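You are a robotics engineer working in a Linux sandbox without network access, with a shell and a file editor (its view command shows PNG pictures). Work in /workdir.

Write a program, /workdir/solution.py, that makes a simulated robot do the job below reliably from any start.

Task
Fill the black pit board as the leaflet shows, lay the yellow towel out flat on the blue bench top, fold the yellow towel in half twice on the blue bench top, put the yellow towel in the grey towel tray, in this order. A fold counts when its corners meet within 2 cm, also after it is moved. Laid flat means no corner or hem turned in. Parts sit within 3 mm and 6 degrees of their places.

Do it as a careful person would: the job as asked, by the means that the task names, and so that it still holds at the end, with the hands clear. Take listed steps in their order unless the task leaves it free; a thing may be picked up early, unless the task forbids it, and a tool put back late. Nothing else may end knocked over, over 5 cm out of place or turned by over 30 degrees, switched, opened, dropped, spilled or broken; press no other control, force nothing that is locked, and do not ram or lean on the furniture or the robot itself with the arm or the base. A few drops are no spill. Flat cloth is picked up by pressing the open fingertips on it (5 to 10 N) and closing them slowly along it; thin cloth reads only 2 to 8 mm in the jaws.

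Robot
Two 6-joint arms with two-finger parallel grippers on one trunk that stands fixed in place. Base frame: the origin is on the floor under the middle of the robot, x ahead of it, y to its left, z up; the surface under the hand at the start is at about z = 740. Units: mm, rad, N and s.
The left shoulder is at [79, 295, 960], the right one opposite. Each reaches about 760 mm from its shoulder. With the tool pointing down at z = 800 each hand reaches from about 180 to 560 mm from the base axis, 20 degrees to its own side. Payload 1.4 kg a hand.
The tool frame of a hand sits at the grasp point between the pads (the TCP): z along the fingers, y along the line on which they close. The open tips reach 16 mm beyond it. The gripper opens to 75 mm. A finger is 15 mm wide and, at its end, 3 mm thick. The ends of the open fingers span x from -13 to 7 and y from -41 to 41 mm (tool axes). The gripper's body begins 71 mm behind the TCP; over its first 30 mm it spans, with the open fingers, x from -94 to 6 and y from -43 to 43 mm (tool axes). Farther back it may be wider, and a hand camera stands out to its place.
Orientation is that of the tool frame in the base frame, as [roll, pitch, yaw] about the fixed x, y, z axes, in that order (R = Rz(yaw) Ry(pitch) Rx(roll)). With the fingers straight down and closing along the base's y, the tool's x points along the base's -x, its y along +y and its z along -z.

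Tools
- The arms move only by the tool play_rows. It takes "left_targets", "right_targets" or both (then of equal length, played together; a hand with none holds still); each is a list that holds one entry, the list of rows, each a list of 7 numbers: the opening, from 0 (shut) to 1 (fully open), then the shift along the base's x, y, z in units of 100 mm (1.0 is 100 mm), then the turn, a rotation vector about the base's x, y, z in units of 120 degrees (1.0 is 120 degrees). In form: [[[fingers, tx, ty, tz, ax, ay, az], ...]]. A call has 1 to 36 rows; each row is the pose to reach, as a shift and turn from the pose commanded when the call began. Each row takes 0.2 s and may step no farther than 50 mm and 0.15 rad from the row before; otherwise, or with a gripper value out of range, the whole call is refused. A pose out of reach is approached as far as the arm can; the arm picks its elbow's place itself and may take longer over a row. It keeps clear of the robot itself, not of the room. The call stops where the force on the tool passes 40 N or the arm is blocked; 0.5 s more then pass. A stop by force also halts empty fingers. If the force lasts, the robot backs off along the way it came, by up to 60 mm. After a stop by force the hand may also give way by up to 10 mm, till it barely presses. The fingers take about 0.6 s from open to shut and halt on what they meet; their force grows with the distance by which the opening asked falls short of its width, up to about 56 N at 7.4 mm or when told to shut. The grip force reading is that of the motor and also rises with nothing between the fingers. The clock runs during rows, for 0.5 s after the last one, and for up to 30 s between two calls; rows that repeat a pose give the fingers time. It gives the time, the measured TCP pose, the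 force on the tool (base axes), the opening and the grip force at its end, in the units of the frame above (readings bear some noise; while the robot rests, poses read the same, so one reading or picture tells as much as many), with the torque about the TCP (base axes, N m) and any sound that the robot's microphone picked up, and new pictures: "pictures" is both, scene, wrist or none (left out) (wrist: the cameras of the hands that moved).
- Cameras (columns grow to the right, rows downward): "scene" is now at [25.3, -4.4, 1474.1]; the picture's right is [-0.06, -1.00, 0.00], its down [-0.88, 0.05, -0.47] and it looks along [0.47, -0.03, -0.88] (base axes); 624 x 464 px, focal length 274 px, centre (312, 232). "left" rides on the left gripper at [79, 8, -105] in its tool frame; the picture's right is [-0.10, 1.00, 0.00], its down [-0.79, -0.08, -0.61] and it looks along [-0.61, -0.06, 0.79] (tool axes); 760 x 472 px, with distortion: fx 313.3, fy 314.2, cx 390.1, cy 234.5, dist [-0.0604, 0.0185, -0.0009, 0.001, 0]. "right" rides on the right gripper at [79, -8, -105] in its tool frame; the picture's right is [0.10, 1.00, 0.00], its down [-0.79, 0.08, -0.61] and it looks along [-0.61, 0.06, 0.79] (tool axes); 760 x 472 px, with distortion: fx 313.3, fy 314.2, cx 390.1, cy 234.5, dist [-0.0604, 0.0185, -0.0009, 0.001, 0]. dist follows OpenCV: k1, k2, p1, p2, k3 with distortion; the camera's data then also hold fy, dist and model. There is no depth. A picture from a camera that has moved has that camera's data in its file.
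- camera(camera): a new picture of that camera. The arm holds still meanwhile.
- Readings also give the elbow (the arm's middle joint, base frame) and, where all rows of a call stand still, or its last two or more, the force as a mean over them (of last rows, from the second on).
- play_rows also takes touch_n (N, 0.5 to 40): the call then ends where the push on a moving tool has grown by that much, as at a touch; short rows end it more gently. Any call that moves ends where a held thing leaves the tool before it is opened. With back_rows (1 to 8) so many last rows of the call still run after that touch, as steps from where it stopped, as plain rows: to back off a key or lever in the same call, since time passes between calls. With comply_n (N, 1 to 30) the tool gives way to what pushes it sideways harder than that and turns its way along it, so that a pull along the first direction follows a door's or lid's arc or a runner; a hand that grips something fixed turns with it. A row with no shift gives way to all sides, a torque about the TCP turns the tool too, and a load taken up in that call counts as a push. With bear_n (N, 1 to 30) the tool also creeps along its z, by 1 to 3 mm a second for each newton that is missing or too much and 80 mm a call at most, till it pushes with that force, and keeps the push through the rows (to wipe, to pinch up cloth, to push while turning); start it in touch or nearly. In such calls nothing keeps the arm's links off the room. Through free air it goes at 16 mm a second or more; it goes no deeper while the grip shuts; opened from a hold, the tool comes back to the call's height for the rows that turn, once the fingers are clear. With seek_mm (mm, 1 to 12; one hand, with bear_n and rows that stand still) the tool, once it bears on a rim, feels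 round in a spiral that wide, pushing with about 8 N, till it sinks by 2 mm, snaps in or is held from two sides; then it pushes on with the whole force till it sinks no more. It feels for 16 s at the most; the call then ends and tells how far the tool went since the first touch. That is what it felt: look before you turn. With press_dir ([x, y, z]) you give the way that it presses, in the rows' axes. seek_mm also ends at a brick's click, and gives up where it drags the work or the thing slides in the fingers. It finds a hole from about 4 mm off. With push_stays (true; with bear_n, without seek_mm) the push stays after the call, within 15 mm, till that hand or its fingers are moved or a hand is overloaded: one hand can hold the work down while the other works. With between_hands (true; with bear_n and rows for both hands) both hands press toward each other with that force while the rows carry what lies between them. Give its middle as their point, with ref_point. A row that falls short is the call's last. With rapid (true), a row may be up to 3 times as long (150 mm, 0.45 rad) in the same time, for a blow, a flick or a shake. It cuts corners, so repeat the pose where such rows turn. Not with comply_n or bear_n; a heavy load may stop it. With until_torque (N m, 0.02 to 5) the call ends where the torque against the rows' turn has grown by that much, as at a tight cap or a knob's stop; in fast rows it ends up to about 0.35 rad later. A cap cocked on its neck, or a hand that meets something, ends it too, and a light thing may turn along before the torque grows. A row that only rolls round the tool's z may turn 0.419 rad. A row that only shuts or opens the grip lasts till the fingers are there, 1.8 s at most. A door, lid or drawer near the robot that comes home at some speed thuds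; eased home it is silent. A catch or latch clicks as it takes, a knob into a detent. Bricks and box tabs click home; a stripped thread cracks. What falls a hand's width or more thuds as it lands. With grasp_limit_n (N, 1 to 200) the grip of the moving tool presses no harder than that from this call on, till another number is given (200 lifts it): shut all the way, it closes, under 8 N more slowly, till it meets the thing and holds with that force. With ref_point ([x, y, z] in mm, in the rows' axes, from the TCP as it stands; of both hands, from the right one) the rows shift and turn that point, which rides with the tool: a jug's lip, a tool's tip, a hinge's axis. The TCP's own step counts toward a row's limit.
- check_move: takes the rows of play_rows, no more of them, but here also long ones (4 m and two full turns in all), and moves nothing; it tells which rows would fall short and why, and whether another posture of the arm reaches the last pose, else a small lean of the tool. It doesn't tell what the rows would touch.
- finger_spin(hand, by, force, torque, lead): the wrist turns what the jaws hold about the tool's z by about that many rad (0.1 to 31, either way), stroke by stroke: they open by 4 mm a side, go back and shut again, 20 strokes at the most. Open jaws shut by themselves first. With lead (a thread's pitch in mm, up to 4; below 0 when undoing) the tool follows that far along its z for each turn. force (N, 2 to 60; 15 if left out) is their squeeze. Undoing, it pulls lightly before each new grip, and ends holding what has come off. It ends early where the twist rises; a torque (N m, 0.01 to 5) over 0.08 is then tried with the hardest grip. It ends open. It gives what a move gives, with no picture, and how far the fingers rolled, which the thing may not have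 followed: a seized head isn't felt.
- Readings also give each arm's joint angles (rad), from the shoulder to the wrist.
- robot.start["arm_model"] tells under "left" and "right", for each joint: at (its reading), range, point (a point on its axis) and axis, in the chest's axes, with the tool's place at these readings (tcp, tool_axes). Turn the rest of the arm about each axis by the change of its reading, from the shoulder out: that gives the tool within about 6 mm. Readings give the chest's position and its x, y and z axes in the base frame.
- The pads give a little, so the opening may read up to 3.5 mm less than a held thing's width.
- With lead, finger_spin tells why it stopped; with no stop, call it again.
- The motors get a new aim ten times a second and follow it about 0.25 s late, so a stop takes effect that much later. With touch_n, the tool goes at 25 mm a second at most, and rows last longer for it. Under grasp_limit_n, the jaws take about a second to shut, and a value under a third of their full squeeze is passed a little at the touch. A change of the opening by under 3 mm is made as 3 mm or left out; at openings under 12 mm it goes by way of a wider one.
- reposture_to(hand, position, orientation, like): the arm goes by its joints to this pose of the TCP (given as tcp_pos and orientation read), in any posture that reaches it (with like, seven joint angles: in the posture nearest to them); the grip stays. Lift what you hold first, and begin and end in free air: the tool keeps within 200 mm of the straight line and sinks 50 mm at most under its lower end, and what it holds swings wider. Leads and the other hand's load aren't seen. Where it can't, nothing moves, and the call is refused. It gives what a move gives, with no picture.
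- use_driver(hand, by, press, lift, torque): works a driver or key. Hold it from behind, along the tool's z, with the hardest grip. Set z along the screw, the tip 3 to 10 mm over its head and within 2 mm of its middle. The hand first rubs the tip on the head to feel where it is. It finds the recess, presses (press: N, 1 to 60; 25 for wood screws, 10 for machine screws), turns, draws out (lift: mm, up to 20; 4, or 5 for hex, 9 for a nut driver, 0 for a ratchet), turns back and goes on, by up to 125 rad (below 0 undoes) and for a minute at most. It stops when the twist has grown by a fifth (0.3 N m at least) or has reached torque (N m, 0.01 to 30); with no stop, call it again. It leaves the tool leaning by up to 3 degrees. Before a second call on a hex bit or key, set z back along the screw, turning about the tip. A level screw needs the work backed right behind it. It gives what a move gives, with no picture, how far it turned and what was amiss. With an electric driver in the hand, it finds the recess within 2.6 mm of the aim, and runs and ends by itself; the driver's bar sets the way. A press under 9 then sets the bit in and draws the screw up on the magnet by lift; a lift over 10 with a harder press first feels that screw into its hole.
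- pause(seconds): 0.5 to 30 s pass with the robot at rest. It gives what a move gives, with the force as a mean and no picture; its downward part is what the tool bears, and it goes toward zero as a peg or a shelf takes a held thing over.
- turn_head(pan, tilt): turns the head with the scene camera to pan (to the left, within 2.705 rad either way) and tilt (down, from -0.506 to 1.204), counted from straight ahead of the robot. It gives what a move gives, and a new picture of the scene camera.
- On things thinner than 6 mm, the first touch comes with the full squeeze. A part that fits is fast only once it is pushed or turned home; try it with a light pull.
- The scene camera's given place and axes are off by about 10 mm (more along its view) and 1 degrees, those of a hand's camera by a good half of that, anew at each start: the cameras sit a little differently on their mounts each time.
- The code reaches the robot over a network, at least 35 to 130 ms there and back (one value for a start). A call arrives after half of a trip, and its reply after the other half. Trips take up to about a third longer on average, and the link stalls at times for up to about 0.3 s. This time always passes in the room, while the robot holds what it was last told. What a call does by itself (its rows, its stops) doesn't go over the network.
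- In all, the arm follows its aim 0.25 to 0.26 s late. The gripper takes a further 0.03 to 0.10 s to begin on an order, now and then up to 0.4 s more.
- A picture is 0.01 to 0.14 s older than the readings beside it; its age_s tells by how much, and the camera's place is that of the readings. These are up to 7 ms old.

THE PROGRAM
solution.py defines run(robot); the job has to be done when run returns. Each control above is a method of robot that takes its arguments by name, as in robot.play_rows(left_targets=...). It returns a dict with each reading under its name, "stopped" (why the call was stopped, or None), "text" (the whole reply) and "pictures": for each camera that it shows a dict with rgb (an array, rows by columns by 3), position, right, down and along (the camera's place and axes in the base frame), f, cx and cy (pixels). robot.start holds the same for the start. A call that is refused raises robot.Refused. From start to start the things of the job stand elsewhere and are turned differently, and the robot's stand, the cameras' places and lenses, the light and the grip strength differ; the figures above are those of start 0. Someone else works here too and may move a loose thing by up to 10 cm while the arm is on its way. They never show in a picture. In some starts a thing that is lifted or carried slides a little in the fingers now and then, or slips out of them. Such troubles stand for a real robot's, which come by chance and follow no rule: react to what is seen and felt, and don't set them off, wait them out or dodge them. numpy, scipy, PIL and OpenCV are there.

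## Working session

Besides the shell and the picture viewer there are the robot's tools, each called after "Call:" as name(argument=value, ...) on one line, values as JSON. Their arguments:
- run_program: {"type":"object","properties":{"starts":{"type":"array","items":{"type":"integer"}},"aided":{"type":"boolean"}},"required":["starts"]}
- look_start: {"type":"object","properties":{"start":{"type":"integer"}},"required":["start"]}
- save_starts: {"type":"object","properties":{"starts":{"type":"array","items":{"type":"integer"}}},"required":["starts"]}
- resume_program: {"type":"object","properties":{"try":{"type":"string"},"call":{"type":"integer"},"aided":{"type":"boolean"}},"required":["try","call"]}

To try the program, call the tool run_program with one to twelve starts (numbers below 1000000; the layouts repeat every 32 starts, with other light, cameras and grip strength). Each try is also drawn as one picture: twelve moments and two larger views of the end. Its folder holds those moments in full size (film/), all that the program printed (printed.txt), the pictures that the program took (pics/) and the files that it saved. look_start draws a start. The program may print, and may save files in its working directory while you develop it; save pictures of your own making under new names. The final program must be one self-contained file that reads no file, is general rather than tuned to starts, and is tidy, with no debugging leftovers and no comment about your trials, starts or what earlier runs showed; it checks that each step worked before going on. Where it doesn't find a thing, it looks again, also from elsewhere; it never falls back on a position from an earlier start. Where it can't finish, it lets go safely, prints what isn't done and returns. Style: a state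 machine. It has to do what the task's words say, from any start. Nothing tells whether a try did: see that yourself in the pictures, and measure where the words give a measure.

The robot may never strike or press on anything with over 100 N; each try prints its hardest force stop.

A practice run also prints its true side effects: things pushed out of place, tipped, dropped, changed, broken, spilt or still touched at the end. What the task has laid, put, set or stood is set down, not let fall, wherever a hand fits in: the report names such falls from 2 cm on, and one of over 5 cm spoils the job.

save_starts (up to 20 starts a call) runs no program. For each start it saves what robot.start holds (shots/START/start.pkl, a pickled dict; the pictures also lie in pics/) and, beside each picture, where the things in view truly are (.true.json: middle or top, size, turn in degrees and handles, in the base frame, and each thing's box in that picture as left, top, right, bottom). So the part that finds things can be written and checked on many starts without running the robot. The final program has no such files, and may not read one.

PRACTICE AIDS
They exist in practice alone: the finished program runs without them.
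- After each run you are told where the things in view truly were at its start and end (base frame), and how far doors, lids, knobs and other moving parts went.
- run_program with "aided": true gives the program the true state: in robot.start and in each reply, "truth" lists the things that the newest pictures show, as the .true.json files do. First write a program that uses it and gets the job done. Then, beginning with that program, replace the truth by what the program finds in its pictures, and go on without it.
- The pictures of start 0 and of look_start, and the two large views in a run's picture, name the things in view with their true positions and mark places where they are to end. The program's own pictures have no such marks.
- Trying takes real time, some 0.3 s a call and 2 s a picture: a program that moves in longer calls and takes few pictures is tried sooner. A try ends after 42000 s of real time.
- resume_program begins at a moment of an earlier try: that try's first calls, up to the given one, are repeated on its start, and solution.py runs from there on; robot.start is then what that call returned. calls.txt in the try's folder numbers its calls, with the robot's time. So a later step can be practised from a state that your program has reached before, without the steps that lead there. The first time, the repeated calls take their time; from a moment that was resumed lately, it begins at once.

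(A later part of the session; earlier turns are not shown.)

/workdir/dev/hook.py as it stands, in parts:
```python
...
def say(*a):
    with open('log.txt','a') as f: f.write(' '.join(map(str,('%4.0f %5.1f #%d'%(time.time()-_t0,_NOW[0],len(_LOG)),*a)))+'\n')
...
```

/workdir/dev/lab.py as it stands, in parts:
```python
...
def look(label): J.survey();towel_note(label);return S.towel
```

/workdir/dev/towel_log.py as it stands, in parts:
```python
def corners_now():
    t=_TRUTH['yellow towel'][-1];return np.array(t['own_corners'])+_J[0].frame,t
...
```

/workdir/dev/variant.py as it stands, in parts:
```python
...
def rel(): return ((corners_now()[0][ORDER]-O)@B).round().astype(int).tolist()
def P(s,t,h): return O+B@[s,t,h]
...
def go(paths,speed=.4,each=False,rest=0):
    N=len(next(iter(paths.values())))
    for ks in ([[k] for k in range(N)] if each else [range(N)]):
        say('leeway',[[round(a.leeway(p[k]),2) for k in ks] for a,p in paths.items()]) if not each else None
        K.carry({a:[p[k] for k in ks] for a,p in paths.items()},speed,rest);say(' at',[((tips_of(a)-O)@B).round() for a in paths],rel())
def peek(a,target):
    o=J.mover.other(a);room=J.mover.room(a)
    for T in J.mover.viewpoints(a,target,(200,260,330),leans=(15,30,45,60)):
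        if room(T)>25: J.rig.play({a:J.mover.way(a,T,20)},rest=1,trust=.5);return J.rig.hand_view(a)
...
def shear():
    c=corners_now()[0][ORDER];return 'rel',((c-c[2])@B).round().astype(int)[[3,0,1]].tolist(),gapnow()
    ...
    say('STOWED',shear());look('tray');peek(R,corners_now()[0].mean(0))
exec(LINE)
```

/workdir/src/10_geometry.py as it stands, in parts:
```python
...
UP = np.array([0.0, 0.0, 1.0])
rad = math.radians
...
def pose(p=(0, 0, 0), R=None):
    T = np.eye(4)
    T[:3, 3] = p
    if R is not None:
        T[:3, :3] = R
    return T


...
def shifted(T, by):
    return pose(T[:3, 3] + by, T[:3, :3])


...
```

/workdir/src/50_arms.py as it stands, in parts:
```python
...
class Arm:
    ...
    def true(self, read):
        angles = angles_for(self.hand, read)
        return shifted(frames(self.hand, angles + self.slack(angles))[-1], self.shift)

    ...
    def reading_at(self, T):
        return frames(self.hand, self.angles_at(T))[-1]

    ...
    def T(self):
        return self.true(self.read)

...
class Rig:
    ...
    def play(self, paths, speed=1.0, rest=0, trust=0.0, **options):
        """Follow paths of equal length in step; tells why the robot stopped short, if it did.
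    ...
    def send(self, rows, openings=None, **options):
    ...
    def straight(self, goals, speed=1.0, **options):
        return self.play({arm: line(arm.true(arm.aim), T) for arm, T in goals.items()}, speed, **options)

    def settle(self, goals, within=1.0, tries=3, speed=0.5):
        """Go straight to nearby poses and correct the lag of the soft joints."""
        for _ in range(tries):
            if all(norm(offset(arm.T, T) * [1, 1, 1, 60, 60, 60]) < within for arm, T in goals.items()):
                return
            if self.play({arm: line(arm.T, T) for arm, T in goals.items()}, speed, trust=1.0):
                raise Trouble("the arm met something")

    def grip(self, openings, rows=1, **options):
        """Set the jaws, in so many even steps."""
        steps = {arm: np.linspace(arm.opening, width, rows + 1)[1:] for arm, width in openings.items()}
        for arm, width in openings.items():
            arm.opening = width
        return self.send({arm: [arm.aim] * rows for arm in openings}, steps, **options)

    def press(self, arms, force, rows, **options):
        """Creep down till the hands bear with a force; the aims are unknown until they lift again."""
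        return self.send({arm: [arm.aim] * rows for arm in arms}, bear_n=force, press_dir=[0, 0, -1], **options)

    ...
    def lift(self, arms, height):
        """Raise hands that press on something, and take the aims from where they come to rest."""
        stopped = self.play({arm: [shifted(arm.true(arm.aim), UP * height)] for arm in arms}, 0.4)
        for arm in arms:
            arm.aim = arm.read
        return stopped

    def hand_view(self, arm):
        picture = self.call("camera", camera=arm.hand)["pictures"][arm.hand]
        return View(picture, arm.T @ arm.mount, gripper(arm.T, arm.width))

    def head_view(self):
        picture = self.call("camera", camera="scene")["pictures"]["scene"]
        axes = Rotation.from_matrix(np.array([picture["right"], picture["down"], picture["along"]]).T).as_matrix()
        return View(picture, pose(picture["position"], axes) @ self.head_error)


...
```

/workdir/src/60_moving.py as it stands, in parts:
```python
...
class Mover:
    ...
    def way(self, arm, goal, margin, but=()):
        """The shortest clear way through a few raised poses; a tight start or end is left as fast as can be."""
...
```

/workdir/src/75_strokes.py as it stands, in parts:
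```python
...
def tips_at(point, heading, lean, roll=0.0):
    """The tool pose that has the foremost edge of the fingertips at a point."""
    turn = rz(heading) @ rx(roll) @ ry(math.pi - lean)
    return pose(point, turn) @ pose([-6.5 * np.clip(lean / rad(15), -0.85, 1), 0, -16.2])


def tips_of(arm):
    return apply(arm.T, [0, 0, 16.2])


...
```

View /workdir/tmp/a.png

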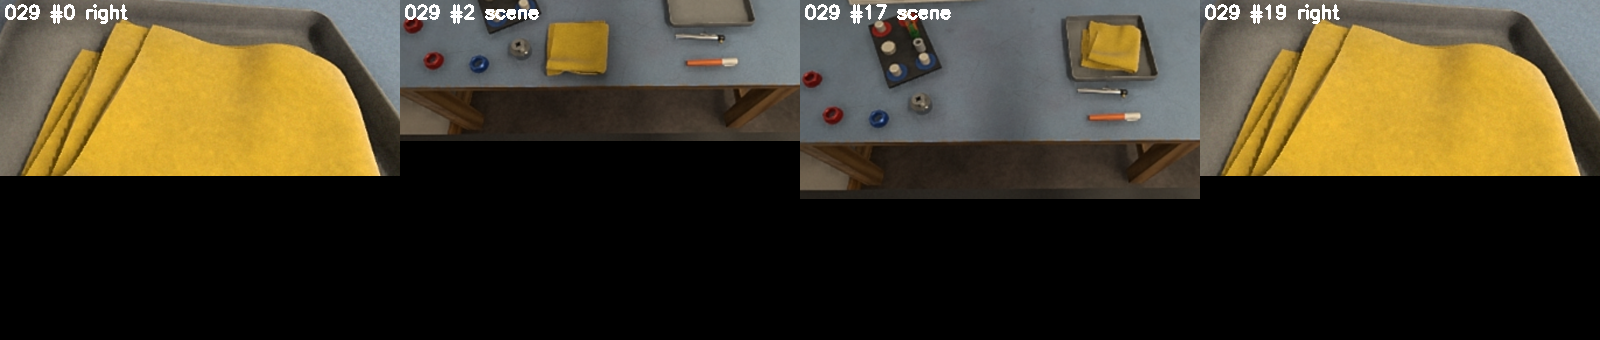

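```bash
cd /workdir; cat src/75_strokes.py src/80_towel.py dev/lab_fold.py; cat dev/lab.py dev/dry.py
```

```text
# ---------------------------------------------------------------- strokes: pinching the cloth and carrying it

PINCH_LEANS = (-30, -15, 0, 15, 25, 35, 42)
PINCH_STYLES = np.array(list(itertools.product(range(-90, 91, 10), PINCH_LEANS, [0])))
CARRY_STYLES = np.array(list(itertools.product(range(-60, 61, 12), (*PINCH_LEANS, 52, 65), range(-45, 46, 15))))

Stop = collections.namedtuple("Stop", "point heading")
Manner = collections.namedtuple("Manner", "opening lean skew twist")
Manner.__doc__ = "How to pinch: the opening, the best lean, and how far the hand may be turned at first and later."
Route = collections.namedtuple("Route", "cost poses")


def tips_at(point, heading, lean, roll=0.0):
    """The tool pose that has the foremost edge of the fingertips at a point."""
    turn = rz(heading) @ rx(roll) @ ry(math.pi - lean)
    return pose(point, turn) @ pose([-6.5 * np.clip(lean / rad(15), -0.85, 1), 0, -16.2])


def tips_of(arm):
    return apply(arm.T, [0, 0, 16.2])


class Ground:
    """A map of how far each spot of the bench top lies from things, from the edges and from the head's blind zone."""

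    CELL, LOW = 3.0, np.array([100.0, -900.0])

    def __init__(self, scene, things):
        x, y = np.mgrid[0:300, 0:600] * self.CELL + self.LOW[:, None, None]
        low, high = scene.bounds()
        free = ((x > max(low[0] - 6, 180)) & (x < high[0]) & (y > low[1]) & (y < high[1])).astype(np.uint8)
        for solids, T in things:
            cells = self.cells(apply(T, np.vstack([solid.points for solid in solids])))
            cv2.fillConvexPoly(free, cv2.convexHull(cells[:, ::-1].astype(np.int32)), 0)
        self.map = self.CELL * (cv2.distanceTransform(free, cv2.DIST_L2, 5) - cv2.distanceTransform(1 - free, cv2.DIST_L2, 5))

    def cells(self, points):
        return np.clip(((points[..., :2] - self.LOW) / self.CELL).round().astype(int), 0, [299, 599])

    def room(self, middles, turn, length, width):
        """The least clearance round rectangles whose length lies along a direction."""
        share = np.linspace(-0.5, 0.5, 16)
        rim = np.array([(s * length, e * width, 0) for a in share for b in (-0.5, 0.5) for s, e in ((a, b), (b, a))])
        cells = self.cells(np.asarray(middles)[..., None, :] + rim @ rz(turn).T)
        return self.map[cells[..., 0], cells[..., 1]].min(-1)


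class Stroker:
    """Finds hand poses for the stops of a stroke, and makes the stroke."""

    def __init__(self, mover):
        self.mover, self.rig, self.scene, self.arms = mover, mover.rig, mover.scene, mover.arms
        self.pinching = []

    def route(self, arm, stops, manner, mate=None, but=()):
        """The cheapest Route of an arm through some stops, clear of the other arm's balls at each; or None."""
        clearance, best = self.mover.room(arm, self.scene.heap, *but, other=False), None

        def pose_at(k, style):
            return tips_at(stops[k].point, stops[k].heading + rad(style[0]), rad(style[1]), rad(style[2]))

        def awkwardness(k, style):
            T, width = pose_at(k, style), 25 if k else manner.opening
            poses = [T] if k else [T, shifted(T, UP * 45)]
            cost = max(strain(arm, P) for P in poses)
            if cost == math.inf:
                return cost
            apart = gap_between(arm.balls(T, width), mate[k]) if mate else math.inf
            return cost + crowding(min(apart, *(clearance(P, width, True) for P in poses)) - 5)

        def cheapest(k, styles, costs):
            return least_costly(zip(costs, styles), lambda choice: awkwardness(k, choice[1]))

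        for side in (0, 180):
            styles = PINCH_STYLES[abs(PINCH_STYLES[:, 0]) <= manner.skew]
            steps = [cheapest(0, styles + [side, 0, 0], abs(styles - [0, manner.lean, 0]) @ [1 / manner.skew, 0.03, 0])]
            twists = CARRY_STYLES[abs(CARRY_STYLES[:, 0]) <= manner.twist]
            while steps[-1] and len(steps) < len(stops):
                styles = twists + [steps[0][1][0], 0, 0]
                costs = (norm(styles - steps[-1][1], axis=1) / 40) ** 2 + abs(twists) @ [0.3 / manner.twist, 0, 0.006]
                steps.append(cheapest(len(steps), styles, costs))
            if steps[-1]:
                cost = steps[0][0] + sum(step[0] for step in steps[1:]) / 3
                if not best or cost < best.cost:
                    best = Route(cost, [pose_at(k, step[1]) for k, step in enumerate(steps)])
        return best

    def plan(self, strokes, manner, but=()):
        """(cost, {arm: poses}) for one or two arms and their stops, or None."""
        cost, paths, mate = 0.0, {}, None
        for arm, stops in strokes.items():
            route = self.route(arm, stops, manner, mate, but)
            if not route:
                return None
            cost, paths[arm] = cost + route.cost, route.poses
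            mate = [arm.balls(T, manner.opening) for T in route.poses]
        return cost, paths

    def displacement(self, arm, point, reach):
        """How far the towel's rim round a point lies from where the head saw it, by the hand's picture; or None."""
        view, slack, cell = self.rig.hand_view(arm), 10, 2.5
        plan = Plan(view, point - reach, point + reach, BENCH + 4, cell)
        free = unhidden(view, view.things + gripper(self.mover.other(arm).T, self.mover.other(arm).width))
        valid = ((plan.of(free) > 0.5) & plan.seen).astype(np.float32)
        seen = plan.of(yellow(view).astype(np.float32)) > 0.5
        expected = np.zeros(np.array(valid.shape) + 2 * slack, np.float32)
        cells = (self.scene.towel.rim[:, :2] - plan.low) / cell + slack
        cv2.fillPoly(expected, [(cells[:, ::-1] * 16).round().astype(np.int32)], 1, shift=4)
        wrong = cv2.matchTemplate(expected, valid * (1 - 2 * seen).astype(np.float32), cv2.TM_CCORR) + (valid * seen).sum()
        shifts = -cell * (np.moveaxis(np.indices(wrong.shape), 0, 2) - slack)
        k = np.unravel_index((wrong + 0.1 * (shifts**2).sum(2)).argmin(), wrong.shape)
        return np.r_[shifts[k], 0], wrong[k] / (valid.sum() + 100)

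    def pinch(self, paths, manner, reach):
        """Pinch the towel at the first pose of each path and raise it a little."""
        goals = {arm: path[0] for arm, path in paths.items()}
        for arm, T in goals.items():
            arm.opening = manner.opening
            self.mover.travel(arm, shifted(T, UP * 45), margin=18, but=(self.scene.heap,))
        for arm, T in goals.items():
            shift, mismatch = self.displacement(arm, T[:3, 3], reach)
            if norm(shift) > 20 or mismatch > 0.25:
                raise Trouble("the towel is not where it was seen")
        for height in (20, 12):
            self.rig.settle({arm: shifted(T, UP * height) for arm, T in goals.items()}, tries=1)
        self.pinching = list(goals)
        self.rig.press(goals, 5, 5)
        self.rig.grip({arm: 0 for arm in goals}, 2, bear_n=5, press_dir=[0, 0, -1])
        self.rig.lift(goals, 35)
        if any(arm.width < 1.5 for arm in goals):
            raise Trouble("a hand has missed the towel")

    def carry(self, paths, speed=0.5, rest=0):
        """Follow paths in step, by straight lines."""
        lines = {arm: [T for A, B in zip([arm.T] + path, path) for T in line(A, B, 4)] for arm, path in paths.items()}
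        if self.rig.play(lines, speed, rest, trust=0.7) or any(arm.width < 1.5 for arm in paths):
            raise Trouble("the towel has slipped or caught on something")

    def release(self, opening=30):
        arms, self.pinching = self.pinching, []
        self.rig.grip({arm: opening for arm in arms}, 2)
        self.rig.straight({arm: shifted(arm.T, UP * 60) for arm in arms}, 0.5)
# ---------------------------------------------------------------- handling the towel

CORNER = Manner(opening=40, lean=30, skew=90, twist=60)
NOSE = Manner(opening=72, lean=15, skew=10, twist=25)
WALL = Manner(opening=36, lean=10, skew=5, twist=6)
CORNER_INSET = 20.0
LAYING = ((340, 298), (290, 272), (200, 200), (90, 95), (25, 32), (0, 14))

Place = collections.namedtuple("Place", "cost middle turn")


def square(middle, turn, side=SHEET):
    """A square's corners, anticlockwise from the near left one."""
    return middle + side / 2 * np.array([[-1, 1, 0], [-1, -1, 0], [1, -1, 0], [1, 1, 0]]) @ rz(turn).T


def is_flat(towel):
    sides = norm(sides_of(towel.quad()), axis=1)
    return towel.area > 0.955 * SHEET**2 and towel.flaw() < 12 and abs(sides - SHEET).max() < 18


class Folder:
    """Spreads the towel, folds it and puts it in the tray."""

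    def __init__(self, mover):
        self.mover, self.rig, self.scene, self.arms = mover, mover.rig, mover.scene, mover.arms
        self.stroker = Stroker(mover)
        self.tray_shift = np.zeros(3)

    def ground(self, tray_shift=(0, 0, 0)):
        tray = self.scene.tray
        return Ground(self.scene, self.scene.things(self.scene.heap, tray) + [(tray.solids, shifted(tray.T, tray_shift))])

    def places(self, ground):
        """Places with room for the spread towel, the best first."""
        middles = np.array([[x, y, BENCH] for x in range(345, 500, 10) for y in range(-250, 251, 10)], float)
        found = []
        for turn in np.radians(range(-30, 31, 10)):
            room = ground.room(middles, turn, SHEET, SHEET)
            runway = ground.room(middles + 50 * level(turn), turn, SHEET, SHEET)
            costs = abs(middles - [400, 0, BENCH]) @ [0.01, 0.006, 0] + abs(turn) * 2
            costs += np.maximum(0, 35 - room) / 10 + np.maximum(0, 10 - runway) / 40
            found += [Place(cost, middle, turn) for cost, middle in zip(costs[room > 14], middles[room > 14])]
        distinct = []
        for place in sorted(found, key=lambda place: place.cost):
            if len(distinct) < 8 and all(norm(place.middle - p.middle) + 100 * abs(place.turn - p.turn) > 35 for p in distinct):
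                distinct.append(place)
        return distinct

    def choose_place(self, ground):
        """The best place at which the arms can also fold the towel, or None."""

        def folding(place):
            plan = self.plan_fold(square(place[1], place[2]), 1)
            return plan[0] / 2 if plan else math.inf

        best = least_costly(self.places(ground), folding)
        return best and Place(*best)

    def plan_tray_slide(self, shift):
        """The plan for sliding the tray by one of its walls, or None."""
        tray, plans = self.scene.tray, []
        for k, half in enumerate((111.5, 106.5, 111.5, 106.5)):
            outward = tray.spot()[1] + k * math.pi / 2
            point = tray.spot()[0] + half * level(outward) + UP * 9
            stops = [Stop(point + share * shift, outward + math.pi / 2) for share in (0, 0.5, 1)]
            plans += [self.stroker.plan({arm: stops}, WALL, (tray,)) for arm in self.arms.values()]
        return min(filter(None, plans), key=lambda plan: plan[0], default=None)

    def make_room(self):
        """The best place for the spread towel; where there is none, the tray has to make way for a while."""
        tray, choices = self.scene.tray, []
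        others = Ground(self.scene, self.scene.things(tray))
        for shift in [np.array([x, y, 0.0]) for x in (0, 30, 60) for y in range(0, -121, -30)]:
            if not shift.any() or others.room(tray.spot()[0] + shift, tray.spot()[1], 226, 216) > 0:
                places = self.places(self.ground(shift))
                choices += [(p.cost + 2.5 * shift.any() + abs(shift) @ [0.02, 0.008, 0], shift) for p in places[:1]]
        for _, shift in sorted(choices, key=lambda choice: choice[0]):
            place = self.choose_place(self.ground(shift))
            if place and (not shift.any() or self.plan_tray_slide(shift)):
                return place, shift
        raise Trouble("there is no room to spread the towel")

    def slide_tray(self, shift):
        """Take the tray by a wall and slide it over the bench."""
        tray, plan = self.scene.tray, self.plan_tray_slide(shift)
        if not plan:
            raise Trouble("the tray is out of reach")
        ((arm, path),) = plan[1].items()
        arm.opening = WALL.opening
        self.mover.travel(arm, shifted(path[0], UP * 45), margin=20)
        for height in (22, 6, 0):
            self.rig.settle({arm: shifted(path[0], UP * height)}, tries=1, speed=0.3)
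        self.rig.grip({arm: 0}, grasp_limit_n=200)
        if arm.width > 0.8:
            self.rig.straight({arm: shifted(arm.true(arm.aim), shift)}, 0.25, rest=1)
            self.tray_shift, tray.T = self.tray_shift + shift, shifted(tray.T, shift)
        self.rig.grip({arm: 24})
        self.rig.straight({arm: shifted(arm.T, UP * 60)}, 0.5)

    def plan_spread(self, left, right, place):
        """The plan for taking two tips of the rim, letting the towel hang and drawing it out on its place."""
        towel = self.scene.towel
        points = [towel.rim[k] + CORNER_INSET * towel.inward(k) + UP * 2 for k in (left, right)]
        start, chord = np.mean(points, axis=0), points[1] - points[0]
        swing, taut = wrap(place.turn - math.pi / 2 - bearing(chord)), SHEET / 2 - 20
        near = place.middle - (SHEET / 2 - CORNER_INSET) * level(place.turn)
        laying = [near + back * level(place.turn) + UP * z for back, z in LAYING]
        half = min(norm(chord) / 2, taut)
        keys = [(start, 0, norm(chord) / 2), (start + UP * 110, 0, half)]
        keys += [(at_height((start + laying[0]) / 2, BENCH + 230), swing / 2, (half + taut) / 2 - 8)]
        keys += [(middle, swing, taut) for middle in laying]
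        strokes = {}
        for hand, k in (("left", left), ("right", right)):
            across = SIDE[hand] * -unit(chord)
            strokes[self.arms[hand]] = [Stop(m + h * rz(a) @ across, bearing(towel.inward(k)) + a) for m, a, h in keys]
        plan = abs(swing) < rad(125) and self.stroker.plan(strokes, CORNER)
        return plan and (plan[0] + abs(swing), plan[1])

    def spread(self, place):
        """Lay the towel out by two corners of a hem; tells whether any were within reach."""
        hems = self.scene.towel.hems()
        for doubt, a, b in hems[:4]:
            plans = [self.plan_spread(*ends, place) for ends in ((a, b), (b, a)) if doubt < hems[0][0] + 1.5]
            if any(plans):
                paths = min(filter(None, plans), key=lambda plan: plan[0])[1]
                self.stroker.pinch(paths, CORNER, 45)
                self.stroker.carry({arm: path[1:4] for arm, path in paths.items()}, 0.6, rest=2)
                self.stroker.carry({arm: path[4:] for arm, path in paths.items()})
                self.stroker.release(40)
                return True
        return False

    def drag(self, tips, goals):
        """Pull the towel by one of some (cost, index) tips of its rim to one of the points that goals gives for it."""
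        towel, choices = self.scene.towel, []
        for (cost, k), arm in itertools.product(tips, self.arms.values()):
            start = towel.rim[k] + CORNER_INSET * towel.inward(k) + UP * 2
            for rank, goal in enumerate(goals(start)):
                points = [start, start + UP * 45, (start + goal) / 2 + UP * 55, goal + UP * 40, goal + UP * 14]
                choices.append((cost + rank / 2, {arm: [Stop(point, bearing(towel.inward(k))) for point in points]}))
        best = least_costly(choices, lambda choice: (self.stroker.plan(choice[1], CORNER) or [math.inf])[0])
        if not best:
            raise Trouble("the towel is out of reach")
        paths = self.stroker.plan(best[1], CORNER)[1]
        self.stroker.pinch(paths, CORNER, 45)
        self.stroker.carry({arm: path[1:] for arm, path in paths.items()})
        self.stroker.release()

    def draw_near(self, place):
        """Pull the towel by a hem's nearer end to the near side of its place."""
        towel = self.scene.towel
        ends = [min(hem[1:], key=lambda k: towel.rim[k, 0]) for hem in towel.hems()[:1]]
        tips = [(norm(towel.rim[k] - place.middle + [150, 0, 0]) / 50 + 8 * (k not in ends), k) for k in towel.tips()]
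        goals = [place.middle + rz(place.turn) @ [-115, y, 0] for y in (70, 30, -10)]
        self.drag(tips, lambda start: goals)

    def plan_stowing(self, quad, nose, tray_shift):
        """The plan for drawing the folded towel by its last crease over the tray's wall and into its middle."""
        middle, tray = quad.mean(0), self.scene.tray
        outward = bearing(np.cross(sides_of(quad)[nose], UP))
        start = (quad[nose] + quad[(nose + 1) % 4]) / 2 - 30 * level(outward) + UP * 12
        goal, plans = tray.spot()[0] + tray_shift, []
        for entry in bearing(goal - middle) + np.radians([0, -20, 20, -40, 40, -60]):
            swing, heading = wrap(entry - outward), outward + math.pi / 2
            stops = [Stop(start, heading), Stop(start + 25 * level(outward) + UP * 70, heading)]
            outside = goal - 130 * level(entry) + UP * 115
            stops += [Stop(at_height((stops[1].point + outside) / 2, BENCH + 110), heading + swing / 2)]
            drawing = ((-130, 115), (-40, 105), (20, 75), (50, 40), (55, 24))
            stops += [Stop(goal + s * level(entry) + UP * z, heading + swing) for s, z in drawing]
            askew = abs(wrap(entry - tray.spot()[1], math.pi / 2)) + abs(swing) + abs(entry - bearing(goal - middle))
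            for arm in self.arms.values():
                plan = self.stroker.plan({arm: stops}, NOSE, (tray,) if tray_shift.any() else ())
                plans += [(plan[0] + askew, plan[1])] if plan else []
        return min(plans, key=lambda plan: plan[0], default=None)

    def stow(self, paths):
        self.stroker.pinch(paths, NOSE, 120)
        self.stroker.carry({arm: path[1:] for arm, path in paths.items()}, 0.4)
        self.stroker.release(45)
METHOD={1:'M',2:'M'};TUNE={}
def _fold_strokes(self,quad,k,nth):
    m=METHOD[nth];p0,p1,q1,q0=(quad[(k+i)%4] for i in range(4));w=norm(p1-p0);z=2 if nth==1 else 7
    inset=45 if m=='M' else 30
    lines=[]
    for share in ((inset/w,1-inset/w) if nth==1 else (0.5,)):
        a,b=p0+share*(p1-p0),q0+share*(q1-q0);n=unit(b-a);Ln=norm(b-a);hd=bearing(n)+(0 if m=='X' else math.pi/2)
        if m=='M':
            keys=[(0,0),(-45,95),(-100,165),(-50,143),(-5,128),(40,98),(80,55),(105,20),(125,14)] if nth==1 else [(0,0),(-70,100),(-160,175),(-90,150),(-20,125),(40,92),(85,50),(110,22),(130,16)]
            lines.append([Stop((a+b)/2+n*s+UP*(h+z),hd) for s,h in keys])
        else:
            s0,s1=(14,Ln-45) if m=='C' else (12,Ln-45)
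            keys=[(s0,0)]+[((s0+s1)/2-(s1-s0)/2*math.cos(t),95*math.sin(t)+14*t/math.pi) for t in np.radians([35,70,110,145,180])]
            lines.append([Stop(a+n*s+UP*(h+z),hd) for s,h in keys])
    return lines
def _manner(nth): return Manner(40 if nth==1 else 50,20,10,12)
def plan_fold(self,quad,nth):
    plans=[];A=list(self.arms.values());sides=norm(sides_of(quad),axis=1)
    for k in range(4):
        if nth==2 and sides[k]>sides.mean(): continue
        lines=_fold_strokes(self,quad,k,nth)
        if nth==1:
            if abs(lines[0][0].point[1]-lines[1][0].point[1])<100: continue
            lines.sort(key=lambda l:-l[0].point[1]);options=[dict(zip(A,lines))]
        else: options=[{a:lines[0]} for a in A]
        for o in options:
            p=self.stroker.plan(o,_manner(nth))
            if p: plans.append((p[0]+(2*unit(lines[0][-1].point-lines[0][0].point)[1] if nth==2 else unit(lines[0][-1].point-lines[0][0].point)[0]),p[1],k))
    return min(plans,key=lambda p:p[0],default=None)
Folder.plan_fold=plan_fold
def run(robot):
  try:
    G=globals();G['robot']=robot
    q=open('/workdir/dev/queue.txt').read().split('\n');open('/workdir/dev/queue.txt','w').write('\n'.join(q[1:]));G['LINE']=q[0]
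    exec(compile(open('/workdir/dev/variant.py').read(),'variant','exec'),G)
  except Exception: say(traceback.format_exc())
def restore(run):
    global J,F,S,K,L,R
    st=pickle.load(open(f'/workdir/runs/{run}/state.pkl','rb'));J=Job(robot);F=J.folder;S=J.scene;K=F.stroker;L,R=J.arms['left'],J.arms['right']
    for h,d in st['arms'].items(): J.arms[h].__dict__.update(d);J.arms[h].opening=J.arms[h].width
    J.rig.head_error,S.bench.T,S.board.T,J.frame=st['head'],st['bench'],st['board'],st['frame']
    look('start')
def look(label): J.survey();towel_note(label);return S.towel
"""dry.py RUN CALL line... : runs the lab's variants against a robot that follows perfectly and shows the logged head picture"""
import sys,os,pickle,copy
run,call=sys.argv[1],int(sys.argv[2]);s=int(run.split('start')[1])
os.makedirs(f'/workdir/tmp/rp_start{s}',exist_ok=True);os.chdir(f'/workdir/tmp/rp_start{s}')
exec(open('/workdir/solution.py').read())
run=sys.argv[1];Fh=open(f'/workdir/runs/{run}/log.pkl','rb');LG=[pickle.load(Fh)[2] for _ in range(call+1)][-2:]
class Dry:
    class Refused(Exception): pass
    def __init__(s): s.start=LG[0];s.r=copy.deepcopy({k:v for k,v in LG[0].items() if k!='pictures'})
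    def camera(s,camera): return dict(LG[1],pictures={camera:LG[1]['pictures']['scene']})
    def play_rows(s,**k):
        for h in SIDE:
            if h+'_targets' in k:
                w=np.array(k[h+'_targets'][0][-1]);s.r[h+'_tcp_pos']=np.array(s.r[h+'_tcp_pos'])+100*w[1:4];s.r[h+'_gripper_width']=max(7,75*w[0])
                s.r[h+'_orientation']=(Rotation.from_rotvec(w[4:]*rad(120))*Rotation.from_euler('xyz',s.r[h+'_orientation'])).as_euler('xyz')
        return dict(s.r,stopped=None)
import builtins
for LINE in sys.argv[3:]:
    for f in ('log.pkl','log.txt'):
        if os.path.exists(f): os.remove(f)
    robot=Dry();_J.clear()
    try: exec(open('/workdir/dev/variant.py').read());builtins.print('OK',LINE,[l.split('leeway')[1].strip() for l in open('log.txt') if 'leeway' in l])
    except Exception: builtins.print('FAIL',LINE,traceback.format_exc()[-700:],open('log.txt').read()[-300:])
open('/workdir/dev/queue.txt','w').write('\n'.join(sys.argv[3:])+'\n')
```

```bash
cd /workdir; cat src/50_arms.py src/47_towel_sight.py; cat dev/towel_log.py dev/common.py dev/hook.py
```

```text
# ---------------------------------------------------------------- the arms and their motion

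FULL_OPENING = 75.0
JOINT_WEIGHTS = np.array([3.0, 3.0, 2.5, 1.5, 1.0, 0.8])


def finger_points():
    """Points on the left finger's skin, with its pad at y = 0."""
    points = []
    for z in (16, 10, 3, -5, -14, -24, -35, -46, -58, -70):
        edge, thin = (np.interp(-z, (-16, 2.4, 27, 55), v) for v in ((-5.5, -21, -43, -58), (2, 4.2, 10, 20)))
        thick = np.interp(-z, (-16, 12, 48), (3, 7, 22))
        shares = np.linspace(0, 1, 2 + int((8 - edge) / 14))
        points += [[edge + s * (8 - edge), thin + s * (thick - thin), z, 0] for s in shares]
        points += [[edge, 0, z, 0], [8, 0, z, 0]]
    return np.array(points, float)


FINGER_BALLS = finger_points()
HAND_BALLS = np.array(
    [[x, y, -87, 21] for x in (-78, -44, -10) for y in (-27, 0, 27)]
    + [[-44, 0, -125, 47], [-44, 0, -166, 50], [25, 0, -115, 16], [55, 0, -115, 16], [87, 0, -115, 22]],
    float,
)


def hand_balls(width):
    finger = FINGER_BALLS + [0, width / 2, 0, 0]
    return np.vstack([finger, finger * [1, -1, 1, 1], HAND_BALLS])


def placed(T, balls):
    """Balls, given as rows of x, y, z and radius, moved by T."""
    return np.c_[apply(T, balls[:, :3]), balls[:, 3]]


def gap(balls, things, most=80.0):
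    """The least distance between some balls and (solids, pose) pairs."""
    for solids, T in things:
        local = (balls[:, :3] - T[:3, 3]) @ T[:3, :3]
        low, high = (local - balls[:, 3:]).min(0), (local + balls[:, 3:]).max(0)
        for solid in solids:
            if np.maximum(low - solid.high, solid.low - high).max() < most:
                outside = (local @ solid.planes[:, :3].T + solid.planes[:, 3]).max(1)
                most = min(most, (outside - balls[:, 3]).min())
    return most


def gap_between(balls, others):
    return (cdist(balls[:, :3], others[:, :3]) - balls[:, 3:] - others[:, 3]).min()


def between(A, B, share):
    turn = rotm(share * rotvec(B[:3, :3] @ A[:3, :3].T))
    return pose(A[:3, 3] + share * (B[:3, 3] - A[:3, 3]), turn @ A[:3, :3])


def strides(A, B):
    """How many rows at full speed lie between two poses."""
    d = offset(A, B)
    return max(norm(d[:3]) / 45, norm(d[3:]) / 0.135)


def line(A, B, steps=8):
    return [between(A, B, share) for share in np.linspace(0, 1, steps + 1)[1:]]


class Arm:
    """What an arm reads and was told, how its true pose differs from that, and what it holds."""

    def __init__(self, hand, reply):
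        self.hand = hand
        self.offsets, self.sag, self.shift = np.zeros(6), np.full(3, rad(0.3)), np.zeros(3)
        self.mount = CAMERA_MOUNT[hand]
        self.opening, self.held, self.hold = FULL_OPENING, None, None
        self.note(reply)
        self.aim = self.read

    def note(self, reply):
        turn = Rotation.from_euler("xyz", reply[self.hand + "_orientation"]).as_matrix()
        self.read = pose(reply[self.hand + "_tcp_pos"], turn)
        self.angles = angles_for(self.hand, self.read)
        self.width = reply[self.hand + "_gripper_width"]
        self.force = np.array(reply[self.hand + "_ft_force"])

    def slack(self, angles):
        """How far the true joint angles lie from the ones that are read."""
        return self.offsets + np.r_[0, self.sag * weight_torques(angles), 0, 0]

    def true(self, read):
        angles = angles_for(self.hand, read)
        return shifted(frames(self.hand, angles + self.slack(angles))[-1], self.shift)

    def angles_at(self, T):
        """The joint angles that are read at a true pose."""
        angles = angles_for(self.hand, shifted(T, -self.shift))
        return angles - self.slack(angles - self.slack(angles))

    def reading_at(self, T):
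        return frames(self.hand, self.angles_at(T))[-1]

    @property
    def T(self):
        return self.true(self.read)

    def leeway(self, T):
        """How far the joints are from their limits at a true pose (rad)."""
        angles = self.angles_at(T)
        return min((angles - LOWEST).min(), (HIGHEST - angles).min())

    def distance(self, T):
        """How far the joints have to turn to get to a pose."""
        return norm((self.angles_at(T) - self.angles) * JOINT_WEIGHTS)

    def balls(self, T, width=None, loaded=True):
        """Balls that cover the arm, and what it holds, at a true pose."""
        parts = [hand_balls(max(self.width, self.opening) if width is None else width)]
        if loaded and self.held is not None:
            parts.append(placed(self.hold, self.held.balls))
        base, elbow, wrist = (F[:3, 3] for F in frames(self.hand, angles_for(self.hand, T))[:3])
        links = [[*(elbow + s * (wrist - elbow)), 55] for s in (0, 0.25, 0.5, 0.75, 1)] + [[*(base + elbow) / 2, 55]]
        return np.vstack([placed(T, np.vstack(parts)), links])


class Rig:
    """Plays paths of true tool poses on the robot and takes its pictures."""

    def __init__(self, robot):
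        self.robot = robot
        self.arms = {hand: Arm(hand, robot.start) for hand in SIDE}
        self.head_error = np.eye(4)

    def call(self, control, **arguments):
        try:
            reply = getattr(self.robot, control)(**arguments)
        except self.robot.Refused as refusal:
            raise Trouble(f"the robot refused a move: {refusal}")
        for arm in self.arms.values():
            if arm.hand + "_tcp_pos" in reply:
                arm.note(reply)
        return reply

    def play(self, paths, speed=1.0, rest=0, trust=0.0, **options):
        """Follow paths of equal length in step; tells why the robot stopped short, if it did.

        With trust 1 the rows count from where the arms were read, which takes out their lag.
        """
        nodes = {}
        if any(arm.leeway(T) < -0.15 for arm in paths for T in paths[arm]):
            raise Trouble("a pose is out of reach")
        for arm, path in paths.items():
            arm.aim = between(arm.aim, arm.read, trust)
            nodes[arm] = [arm.aim] + [arm.reading_at(T) for T in path]
        lengths = np.max([[strides(A, B) for A, B in zip(n, n[1:])] for n in nodes.values()], axis=0)
        run = np.r_[0, np.cumsum(lengths + 1e-6)]
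        count = max(1, math.ceil(run[-1] / speed - 0.01))
        marks = np.linspace(0, 1, count + 1)[1:]
        if count > 2:
            marks = np.cumsum(np.r_[0.5, np.ones(count - 1), 0.5]) / count
        places = np.interp(np.r_[marks, np.ones(rest)] * run[-1], run, np.arange(len(run)))
        rows = {arm: [pose_along(n, place) for place in places] for arm, n in nodes.items()}
        for first in range(0, len(places), 36):
            stopped = self.send({arm: r[first : first + 36] for arm, r in rows.items()}, **options)
            if stopped:
                return stopped
        return None

    def send(self, rows, openings=None, **options):
        for arm, poses in rows.items():
            widths = openings[arm] if openings else [arm.opening] * len(poses)
            options[arm.hand + "_targets"] = [[as_row(arm.aim, T, w) for T, w in zip(poses, widths)]]
        stopped = self.call("play_rows", pictures="none", **options)["stopped"]
        for arm, poses in rows.items():
            arm.aim = arm.read if stopped else poses[-1]
        return stopped

    def straight(self, goals, speed=1.0, **options):
        return self.play({arm: line(arm.true(arm.aim), T) for arm, T in goals.items()}, speed, **options)

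    def settle(self, goals, within=1.0, tries=3, speed=0.5):
        """Go straight to nearby poses and correct the lag of the soft joints."""
        for _ in range(tries):
            if all(norm(offset(arm.T, T) * [1, 1, 1, 60, 60, 60]) < within for arm, T in goals.items()):
                return
            if self.play({arm: line(arm.T, T) for arm, T in goals.items()}, speed, trust=1.0):
                raise Trouble("the arm met something")

    def grip(self, openings, rows=1, **options):
        """Set the jaws, in so many even steps."""
        steps = {arm: np.linspace(arm.opening, width, rows + 1)[1:] for arm, width in openings.items()}
        for arm, width in openings.items():
            arm.opening = width
        return self.send({arm: [arm.aim] * rows for arm in openings}, steps, **options)

    def press(self, arms, force, rows, **options):
        """Creep down till the hands bear with a force; the aims are unknown until they lift again."""
        return self.send({arm: [arm.aim] * rows for arm in arms}, bear_n=force, press_dir=[0, 0, -1], **options)

    def ease_off(self, arm):
        """Take the load off a hand that presses, till it begins to rise."""
        height = arm.T[2, 3]
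        for _ in range(6):
            if arm.T[2, 3] < height + 1:
                self.send({arm: [shifted(arm.aim, UP * 8)]})
        arm.aim = arm.read

    def lift(self, arms, height):
        """Raise hands that press on something, and take the aims from where they come to rest."""
        stopped = self.play({arm: [shifted(arm.true(arm.aim), UP * height)] for arm in arms}, 0.4)
        for arm in arms:
            arm.aim = arm.read
        return stopped

    def hand_view(self, arm):
        picture = self.call("camera", camera=arm.hand)["pictures"][arm.hand]
        return View(picture, arm.T @ arm.mount, gripper(arm.T, arm.width))

    def head_view(self):
        picture = self.call("camera", camera="scene")["pictures"]["scene"]
        axes = Rotation.from_matrix(np.array([picture["right"], picture["down"], picture["along"]]).T).as_matrix()
        return View(picture, pose(picture["position"], axes) @ self.head_error)


def pose_along(nodes, place):
    k = min(int(place), len(nodes) - 2)
    return between(nodes[k], nodes[k + 1], place - k)


def as_row(start, T, width):
    turn = rotvec(T[:3, :3] @ start[:3, :3].T) / rad(120)
    return [float(v) for v in (min(1, max(0, width / FULL_OPENING)), *(T[:3, 3] - start[:3, 3]) / 100, *turn)]


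def sweep(hand, A, B, steps=None):
    """The poses on the way from A to B when all joints turn evenly."""
    a, b = angles_for(hand, A), angles_for(hand, B)
    steps = steps or max(2, math.ceil(abs(b - a) @ [16, 16, 12, 7, 5, 4]))
    return [frames(hand, a + share * (b - a))[-1] for share in np.linspace(0, 1, steps + 1)[1:]]


def parked(hand):
    """A pose in which the arm hides nothing of the bench from the head."""
    return tool([280, 300 * SIDE[hand], 1300], 0, rad(90))
# ---------------------------------------------------------------- seeing the towel

SHEET = 296.0
PACE = 2.0


def yellow(view):
    """How much each pixel looks like the towel, from 0 to 1."""
    red, blue = view.tones[..., 1], view.tones[..., 2]
    return np.clip((-blue - 0.15) / 0.5, 0, 1) * (red > -0.15) * (red < 0.2 - 0.3 * blue)


def area(polygon):
    return cv2.contourArea(polygon[:, :2].astype(np.float32))


class Patch:
    """The rim of the towel as a picture shows it: evenly spaced points, with the cloth to their left."""

    def __init__(self, ring):
        ring = ring[:: 1 if cv2.contourArea(ring[:, :2].astype(np.float32), True) > 0 else -1]
        ring = gaussian_filter1d(ring, 1.5, axis=0, mode="wrap")
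        run = np.r_[0, np.cumsum(norm(np.roll(ring, -1, 0) - ring, axis=1))]
        s = np.arange(0, run[-1], PACE)
        self.rim = np.c_[np.interp(s, run[:-1], ring[:, 0]), np.interp(s, run[:-1], ring[:, 1]), np.full(len(s), BENCH)]
        self.area = area(self.rim)
        moments = cv2.moments(self.rim[:, :2].astype(np.float32))
        self.middle = np.array([moments["m10"] / moments["m00"], moments["m01"] / moments["m00"], BENCH])

    @staticmethod
    def seen(view, low, high, z=BENCH + 4, cell=1.5):
        """The largest yellow patch within a rectangle, or None."""
        plan = Plan(view, low, high, z, cell)
        mask = ((plan.of(yellow(view).astype(np.float32)) > 0.5) & plan.seen).astype(np.uint8)
        mask = cv2.morphologyEx(mask, cv2.MORPH_OPEN, np.ones((3, 3)))
        rings = cv2.findContours(mask, cv2.RETR_EXTERNAL, cv2.CHAIN_APPROX_NONE)[0]
        ring = max((plan.points[ring[:, 0, 1], ring[:, 0, 0]] for ring in rings), key=area, default=None)
        return Patch(ring) if ring is not None and area(ring) > 2500 else None

    def depth(self, point):
        """How far a point lies inside the rim."""
        return cv2.pointPolygonTest(self.rim[:, :2].astype(np.float32), (float(point[0]), float(point[1])), True)

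    def turns(self, near, far):
        """How far the rim turns to the left at each point, judged by the stretches from near to far on both sides."""
        near, far = int(near / PACE), int(far / PACE)
        before = np.roll(self.rim, near, 0) - np.roll(self.rim, far, 0)
        after = np.roll(self.rim, -far, 0) - np.roll(self.rim, -near, 0)
        return np.arctan2(np.cross(before, after)[:, 2], (before * after).sum(1))

    def tips(self):
        """The indices of the rim's pointed places."""
        turns = self.turns(0, 16)
        return np.flatnonzero((turns == maximum_filter1d(turns, 15, mode="wrap")) & (turns > rad(40)))

    def inward(self, k):
        """The direction from a pointed place into the cloth."""
        return unit(self.rim[(k + 15) % len(self.rim)] + self.rim[k - 15] - 2 * self.rim[k])

    def hems(self):
        """Stretches of the rim that may be a whole hem, as (doubt, first index, last index), the likeliest first."""
        sharp, bends, choices = self.turns(0, 12), self.turns(0, 22), []
        for a, b in itertools.permutations(self.tips(), 2):
            stretch = np.arange(a, a + (b - a) % len(self.rim)) % len(self.rim)
            length, chord = len(stretch) * PACE, self.rim[b] - self.rim[a]
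            if 120 < norm(chord) < SHEET + 15 and length < 1.5 * SHEET:
                doubt = abs(length - SHEET + 12) / 30 + (length - norm(chord)) / 60
                doubt += 6 * (bends[stretch[12:-12]] ** 2).mean() + 4 * np.maximum(0, rad(75) - sharp[[a, b]]).sum()
                choices.append((doubt + 1.5 * (1 - unit(chord) @ level(rad(-45))), a, b))
        return sorted(choices)

    def quad(self):
        """The corners, anticlockwise, at which four straight sides fitted to the rim meet."""
        box = np.c_[cv2.boxPoints(cv2.minAreaRect(self.rim[:, :2].astype(np.float32))), np.full(4, BENCH)]
        box = np.array(sorted(box, key=lambda corner: bearing(corner - self.middle)))
        along, across = side_offsets(self.rim, box)
        lines = []
        for k in range(4):
            own = (abs(across).argmin(0) == k) & (abs(along[k] - 0.5) < 0.44)
            points = self.rim[own] if own.sum() > 4 else box[[k, (k + 1) % 4]]
            dx, dy, x, y = cv2.fitLine(points[:, :2].astype(np.float32), cv2.DIST_L2, 0, 0.01, 0.01).ravel()
            lines.append(np.cross([x, y, 1], [x + dx, y + dy, 1]))
        meets = np.cross(np.roll(lines, 1, 0), lines)
        return np.c_[meets[:, :2] / meets[:, 2:], np.full(4, BENCH)]

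    def flaw(self):
        """How far the rim and its four straight sides lie apart at the most."""
        corners = self.quad()
        return max(abs(side_offsets(self.rim, corners)[1].min(0)).max(), *(-self.depth(c) for c in corners))


def sides_of(corners):
    return np.roll(corners, -1, 0) - corners


def side_offsets(points, corners):
    """For each side of a polygon and each point: its share of the way along that side, and how far it lies inside."""
    sides, reach = sides_of(corners)[:, None], points - corners[:, None]
    return (reach * sides).sum(2) / (sides**2).sum(2), np.cross(unit(sides), reach)[..., 2]
def corners_now():
    t=_TRUTH['yellow towel'][-1];return np.array(t['own_corners'])+_J[0].frame,t
def towel_note(label):
    J=_J[0];P=J.scene.towel;q=P.quad();m='%s area %.3f sides %s flaw %.0f'%(label,P.area/SHEET**2,norm(sides_of(q),axis=1).round().astype(int),P.flaw())
    if _TRUTH:
        c,t=corners_now();m+=' | open %.2f top %d %s'%(t['lies_open'],t['top_z']-740,(c-[0,0,740]).round().astype(int).tolist())
    say(m)
def sty(T):
    h=bearing(np.cross(T[:3,1],UP));return round(math.degrees(h)),round(math.degrees(math.asin(T[:3,2]@level(h))))
traced(Stroker,'displacement',lambda S,r,a,p,reach:(a.hand[0],r[0][:2],round(float(r[1]),2)))
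traced(Stroker,'pinch',lambda S,r,paths,m,reach:[(a.hand[0],P[0][:2,3].round(),sty(P[0]),sty(P[-1]),a.width) for a,P in paths.items()])
traced(Stroker,'carry',lambda S,r,paths,*a,**k:[(a.hand[0],(a.T[:3,3]-P[-1][:3,3]).round(),a.width) for a,P in paths.items()])
traced(Folder,'slide_tray',lambda F,r,s:s);traced(Folder,'draw_near')
START=int(os.getcwd().split('start')[-1].split('_')[0])
NAMES={'socket':'wheel nut socket'}
def truth_of(name,near):
    c=[t for k,v in _TRUTH.items() if k.endswith(name) for t in v[-6:] if 'centre' in t][::-1]
    return min(c,key=lambda t:round(norm(np.array(t['centre'][:2])-near[:2])/20),default=None)
def traced(cls,name,after=None):
    f=getattr(cls,name)
    def g(self,*a,**k):
        t=time.process_time()
        try: r=f(self,*a,**k)
        except Trouble as e: say(name,'TROUBLE',e);raise
        m=after(self,r,*a,**k) if after else ''
        if m is not None: say(name,m)
        return r
    g.__name__=name;setattr(cls,name,g)
def hold_text(arm):
    if arm.held is None: return 'empty'
    return '%s w%.1f hold %s tilt %.1f'%(arm.hand[0],arm.width,arm.hold[:3,3].round(1),np.degrees(np.arctan2(arm.hold[0,2],-arm.hold[2,2])))
def on_board(part):
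    b=_TRUTH['black pit board'][-1];B=pose(at_height(b['centre'],BENCH),rz(rad(b['yaw'])));t=truth_of(part.name,apply(B,part.seat[:3,3]))
    return (apply(inv(B),t['centre'])-part.seat[:3,3]).round(1),t['tilt'],b['centre'],b['yaw']
def seat_note(H,r,arm):
    p=H.scene.seated()[-1];v=H.rig.hand_view(arm);f=H.mover.refit_board(v,reach=0)
    if f: H.scene.board.T=f.T
    H.scene.things()
    return p.name,on_board(p) if _TRUTH else '',f and round(f.share,2),[(q.name[:3],None if s is None else round(s,2)) for q in H.scene.seated() for s in [H.at_home(v,q)]]
traced(Handler,'inspect',lambda H,r,p,a:(p.name,p.middle().round(),_TRUTH and truth_of(p.name,p.middle())['centre']))
traced(Handler,'confirm',lambda H,r,p,a:None if r else 'FAILED')
traced(Handler,'bring_nearer');traced(Handler,'put_aside')
traced(Handler,'pick',lambda H,r,a,p,s:hold_text(a))
traced(Handler,'hand_over',lambda H,r,g,t,l:hold_text(t))
traced(Handler,'sight_seat',lambda H,r,a:(r,hold_text(a),apply(inv(H.scene.board.T),a.held.T[:3,3]).round(1)))
traced(Handler,'lower',lambda H,r,a,g:(round(r,1),a.force))
traced(Handler,'seat',seat_note);traced(Mover,'find_board',lambda M,r,a:M.scene.board.spot())
_cal=calibrate
def calibrate(a,s,b):
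    m=_cal(a,s,b);say('calib',a.hand,norm(m.reshape(-1,6),axis=1),a.shift,b.spot()[0],[p.name for p in _J[0].scene.parts if p.T is None])
_J=[];_ji=Job.__init__
def _init(s,r): _ji(s,r);_J.append(s)
Job.__init__=_init
traced(Handler,'astray',lambda H,r,p:[q.name for q in r]);traced(Handler,'at_home',lambda H,r,v,p:None if r is None or r>.6 else (p.name,round(r,2)));traced(Job,'recover');traced(Job,'get_ready');traced(Job,'fill_board',lambda J,r:None)
def print(*a): say('PRINT',*a)
import pickle, time, traceback, os
np.set_printoptions(precision=1, suppress=True, linewidth=200)
_t0=time.time();_LOG=[];_NOW=[0.0];_TRUTH={};_LAST=[None]
def say(*a):
    with open('log.txt','a') as f: f.write(' '.join(map(str,('%4.0f %5.1f #%d'%(time.time()-_t0,_NOW[0],len(_LOG)),*a)))+'\n')
_call=Rig.call
def _logged(self,control,**k):
    r=_call(self,control,**k);_NOW[0]=r.get('time',_NOW[0])
    for t in r.get('truth',[]): _TRUTH.setdefault(t['name'],[]).append(t)
    _LOG.append(1);_LAST[0]=r
    with open('log.pkl','ab') as f: pickle.dump((control,k,r,{h:dict(T=a.T,aim=a.aim,mount=a.mount,width=a.width,hold=a.hold) for h,a in self.arms.items()}),f)
    if r.get('stopped'): say('  stop:',r['stopped'])
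    if 'leant' in r.get('text',''): say('  LEANT:',[l for l in r['text'].split('\n') if 'leant' in l])
    return r
Rig.call=_logged
```

```bash
cd /workdir; python - <<'E'
s=open('dev/variant.py').read()
s=s.replace("exec(LINE)",'''def HEM(w=56,r0=15,w1=16,r1=30,out=8,lean=20,t=74,anchor=1,r2=50,force=5,rel_w=34,lay=((250,75),(190,140),(130,175),(90,170),(150,135),(205,95),(240,50),(250,24))):
    say(shear());se=np.array(rel())[:,0].max();a=L
    def at(w_,r,inner): return tips_at(inner-w_/2*(-n*math.cos(rad(r))+UP*math.sin(rad(r))),0,rad(lean),-rad(r))
    inner=P(se+out-w*math.cos(rad(r0)),t,1+w*math.sin(rad(r0)));T=at(w,r0,inner)
    a.opening=w;J.rig.play({a:J.mover.way(a,shifted(T,UP*45),18,(S.heap,))},rest=1,trust=.5)
    for h in (20,10): J.rig.settle({a:shifted(T,UP*h)},tries=1)
    J.rig.press([a],force,5);say('pressed',((tips_of(a)-O)@B).round(),((T[:3,3]+16.2*T[:3,2]-O)@B).round(),rel());J.rig.hand_view(a)
    fs=np.linspace(0,1,8)[1:];ws=w+fs*(w1-w);A0=a.true(a.aim)
    rows=[a.reading_at(shifted(at(x,r0+f*(r1-r0),inner+n*(w-x)/2*(1-anchor)),A0[:3,3]-T[:3,3])) for f,x in zip(fs,ws)]
    J.rig.send({a:rows},{a:ws},bear_n=force,press_dir=[0,0,-1]);a.opening=w1;say('swept',((tips_of(a)-O)@B).round(),a.width,rel(),shear())
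    J.rig.grip({a:0},1);say('shut',((tips_of(a)-O)@B).round(),a.width,shear());J.rig.lift([a],35);say('lifted',((tips_of(a)-O)@B).round(),a.width,rel());J.rig.hand_view(a)
    path=[tips_at(P(s,t,h),0,rad(lean),-rad(r2)) for s,h in lay]
    go({a:path[:4]},rest=1);say(shear(),a.width);J.rig.head_view();J.rig.hand_view(a);go({a:path[4:]});say(shear(),a.width)
    J.rig.grip({a:rel_w},2);say('opened',shear());J.rig.straight({a:shifted(a.T@pose([0,0,-45]),UP*5)},.25);J.rig.straight({a:shifted(a.T,UP*40)},.5)
    say('LAID',rel(),shear());look('laid');peek(L,corners_now()[0].mean(0))
exec(LINE)''')
open('dev/variant.py','w').write(s)
E
python dev/dry.py 028_start1 15 'folded();HEM()'
```

```text
OK folded();HEM() ['[[np.float64(0.73), np.float64(0.83), np.float64(0.94), np.float64(1.01)]]', '[[np.float64(0.87), np.float64(0.8), np.float64(0.75), np.float64(0.73)]]']
```

Call:
resume_program(try="028_start1", call=150, aided=true)

```text
start 1: the program ran to its end; ended at 319 s after 22 calls; force stops 0; side effects: none; picture: runs/030_start1/film.png
truly, at the start (base frame, mm): black pit board middle [580.0, 337.0, 763.0], turned -154.0 degrees; red wheel nut middle [366.0, 477.0, 750.0], turned 8.0 degrees; red wheel nut middle [472.0, 564.0, 750.0], turned -87.0 degrees; blue wheel nut middle [356.0, 359.0, 750.0], turned 19.0 degrees; blue wheel nut middle [420.0, 636.0, 750.0], turned 39.0 degrees; wheel nut socket middle [389.0, 247.0, 761.0], turned 28.0 degrees; orange paint marker middle [355.0, -227.0, 747.0], turned 2.0 degrees; green valve tool middle [347.0, -69.0, 746.0], turned 160.0 degrees; tyre pressure tester middle [425.0, -207.0, 747.0], turned -9.0 degrees; yellow towel middle [589.0, -4.0, 759.0], its own corners [[558.0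, 65.0, 743.0], [474.0, -20.0, 743.0], [722.0, -113.0, 743.0], [623.0, 96.0, 744.0]], 38% lying open; tray top [567.0, -243.0, 744.0], turned -89.0 degrees; grey towel tray middle [567.0, -243.0, 752.0], turned -89.0 degrees
truly, at the end (base frame, mm): black pit board middle [580.0, 337.0, 763.0], turned -154.0 degrees; red wheel nut middle [366.0, 477.0, 750.0], turned 8.0 degrees; red wheel nut middle [472.0, 564.0, 750.0], turned -87.0 degrees; blue wheel nut middle [356.0, 359.0, 750.0], turned 19.0 degrees; blue wheel nut middle [420.0, 636.0, 750.0], turned 39.0 degrees; wheel nut socket middle [393.0, 256.0, 761.0], turned 24.0 degrees; orange paint marker middle [355.0, -227.0, 747.0], turned 2.0 degrees; green valve tool middle [599.0, 299.0, 800.0], turned 87.0 degrees; tyre pressure tester middle [425.0, -207.0, 747.0], turned -9.0 degrees; yellow towel middle [406.0, 109.0, 753.0], its own corners [[467.0, 192.0, 743.0], [468.0, 173.0, 743.0], [468.0, 177.0, 761.0], [470.0, 190.0, 749.0]], 26% lying open; blue bench top top [648.0, 80.0, 740.0], turned -90.0 degrees; tray top [567.0, -243.0, 744.0], turned -89.0 degrees
```

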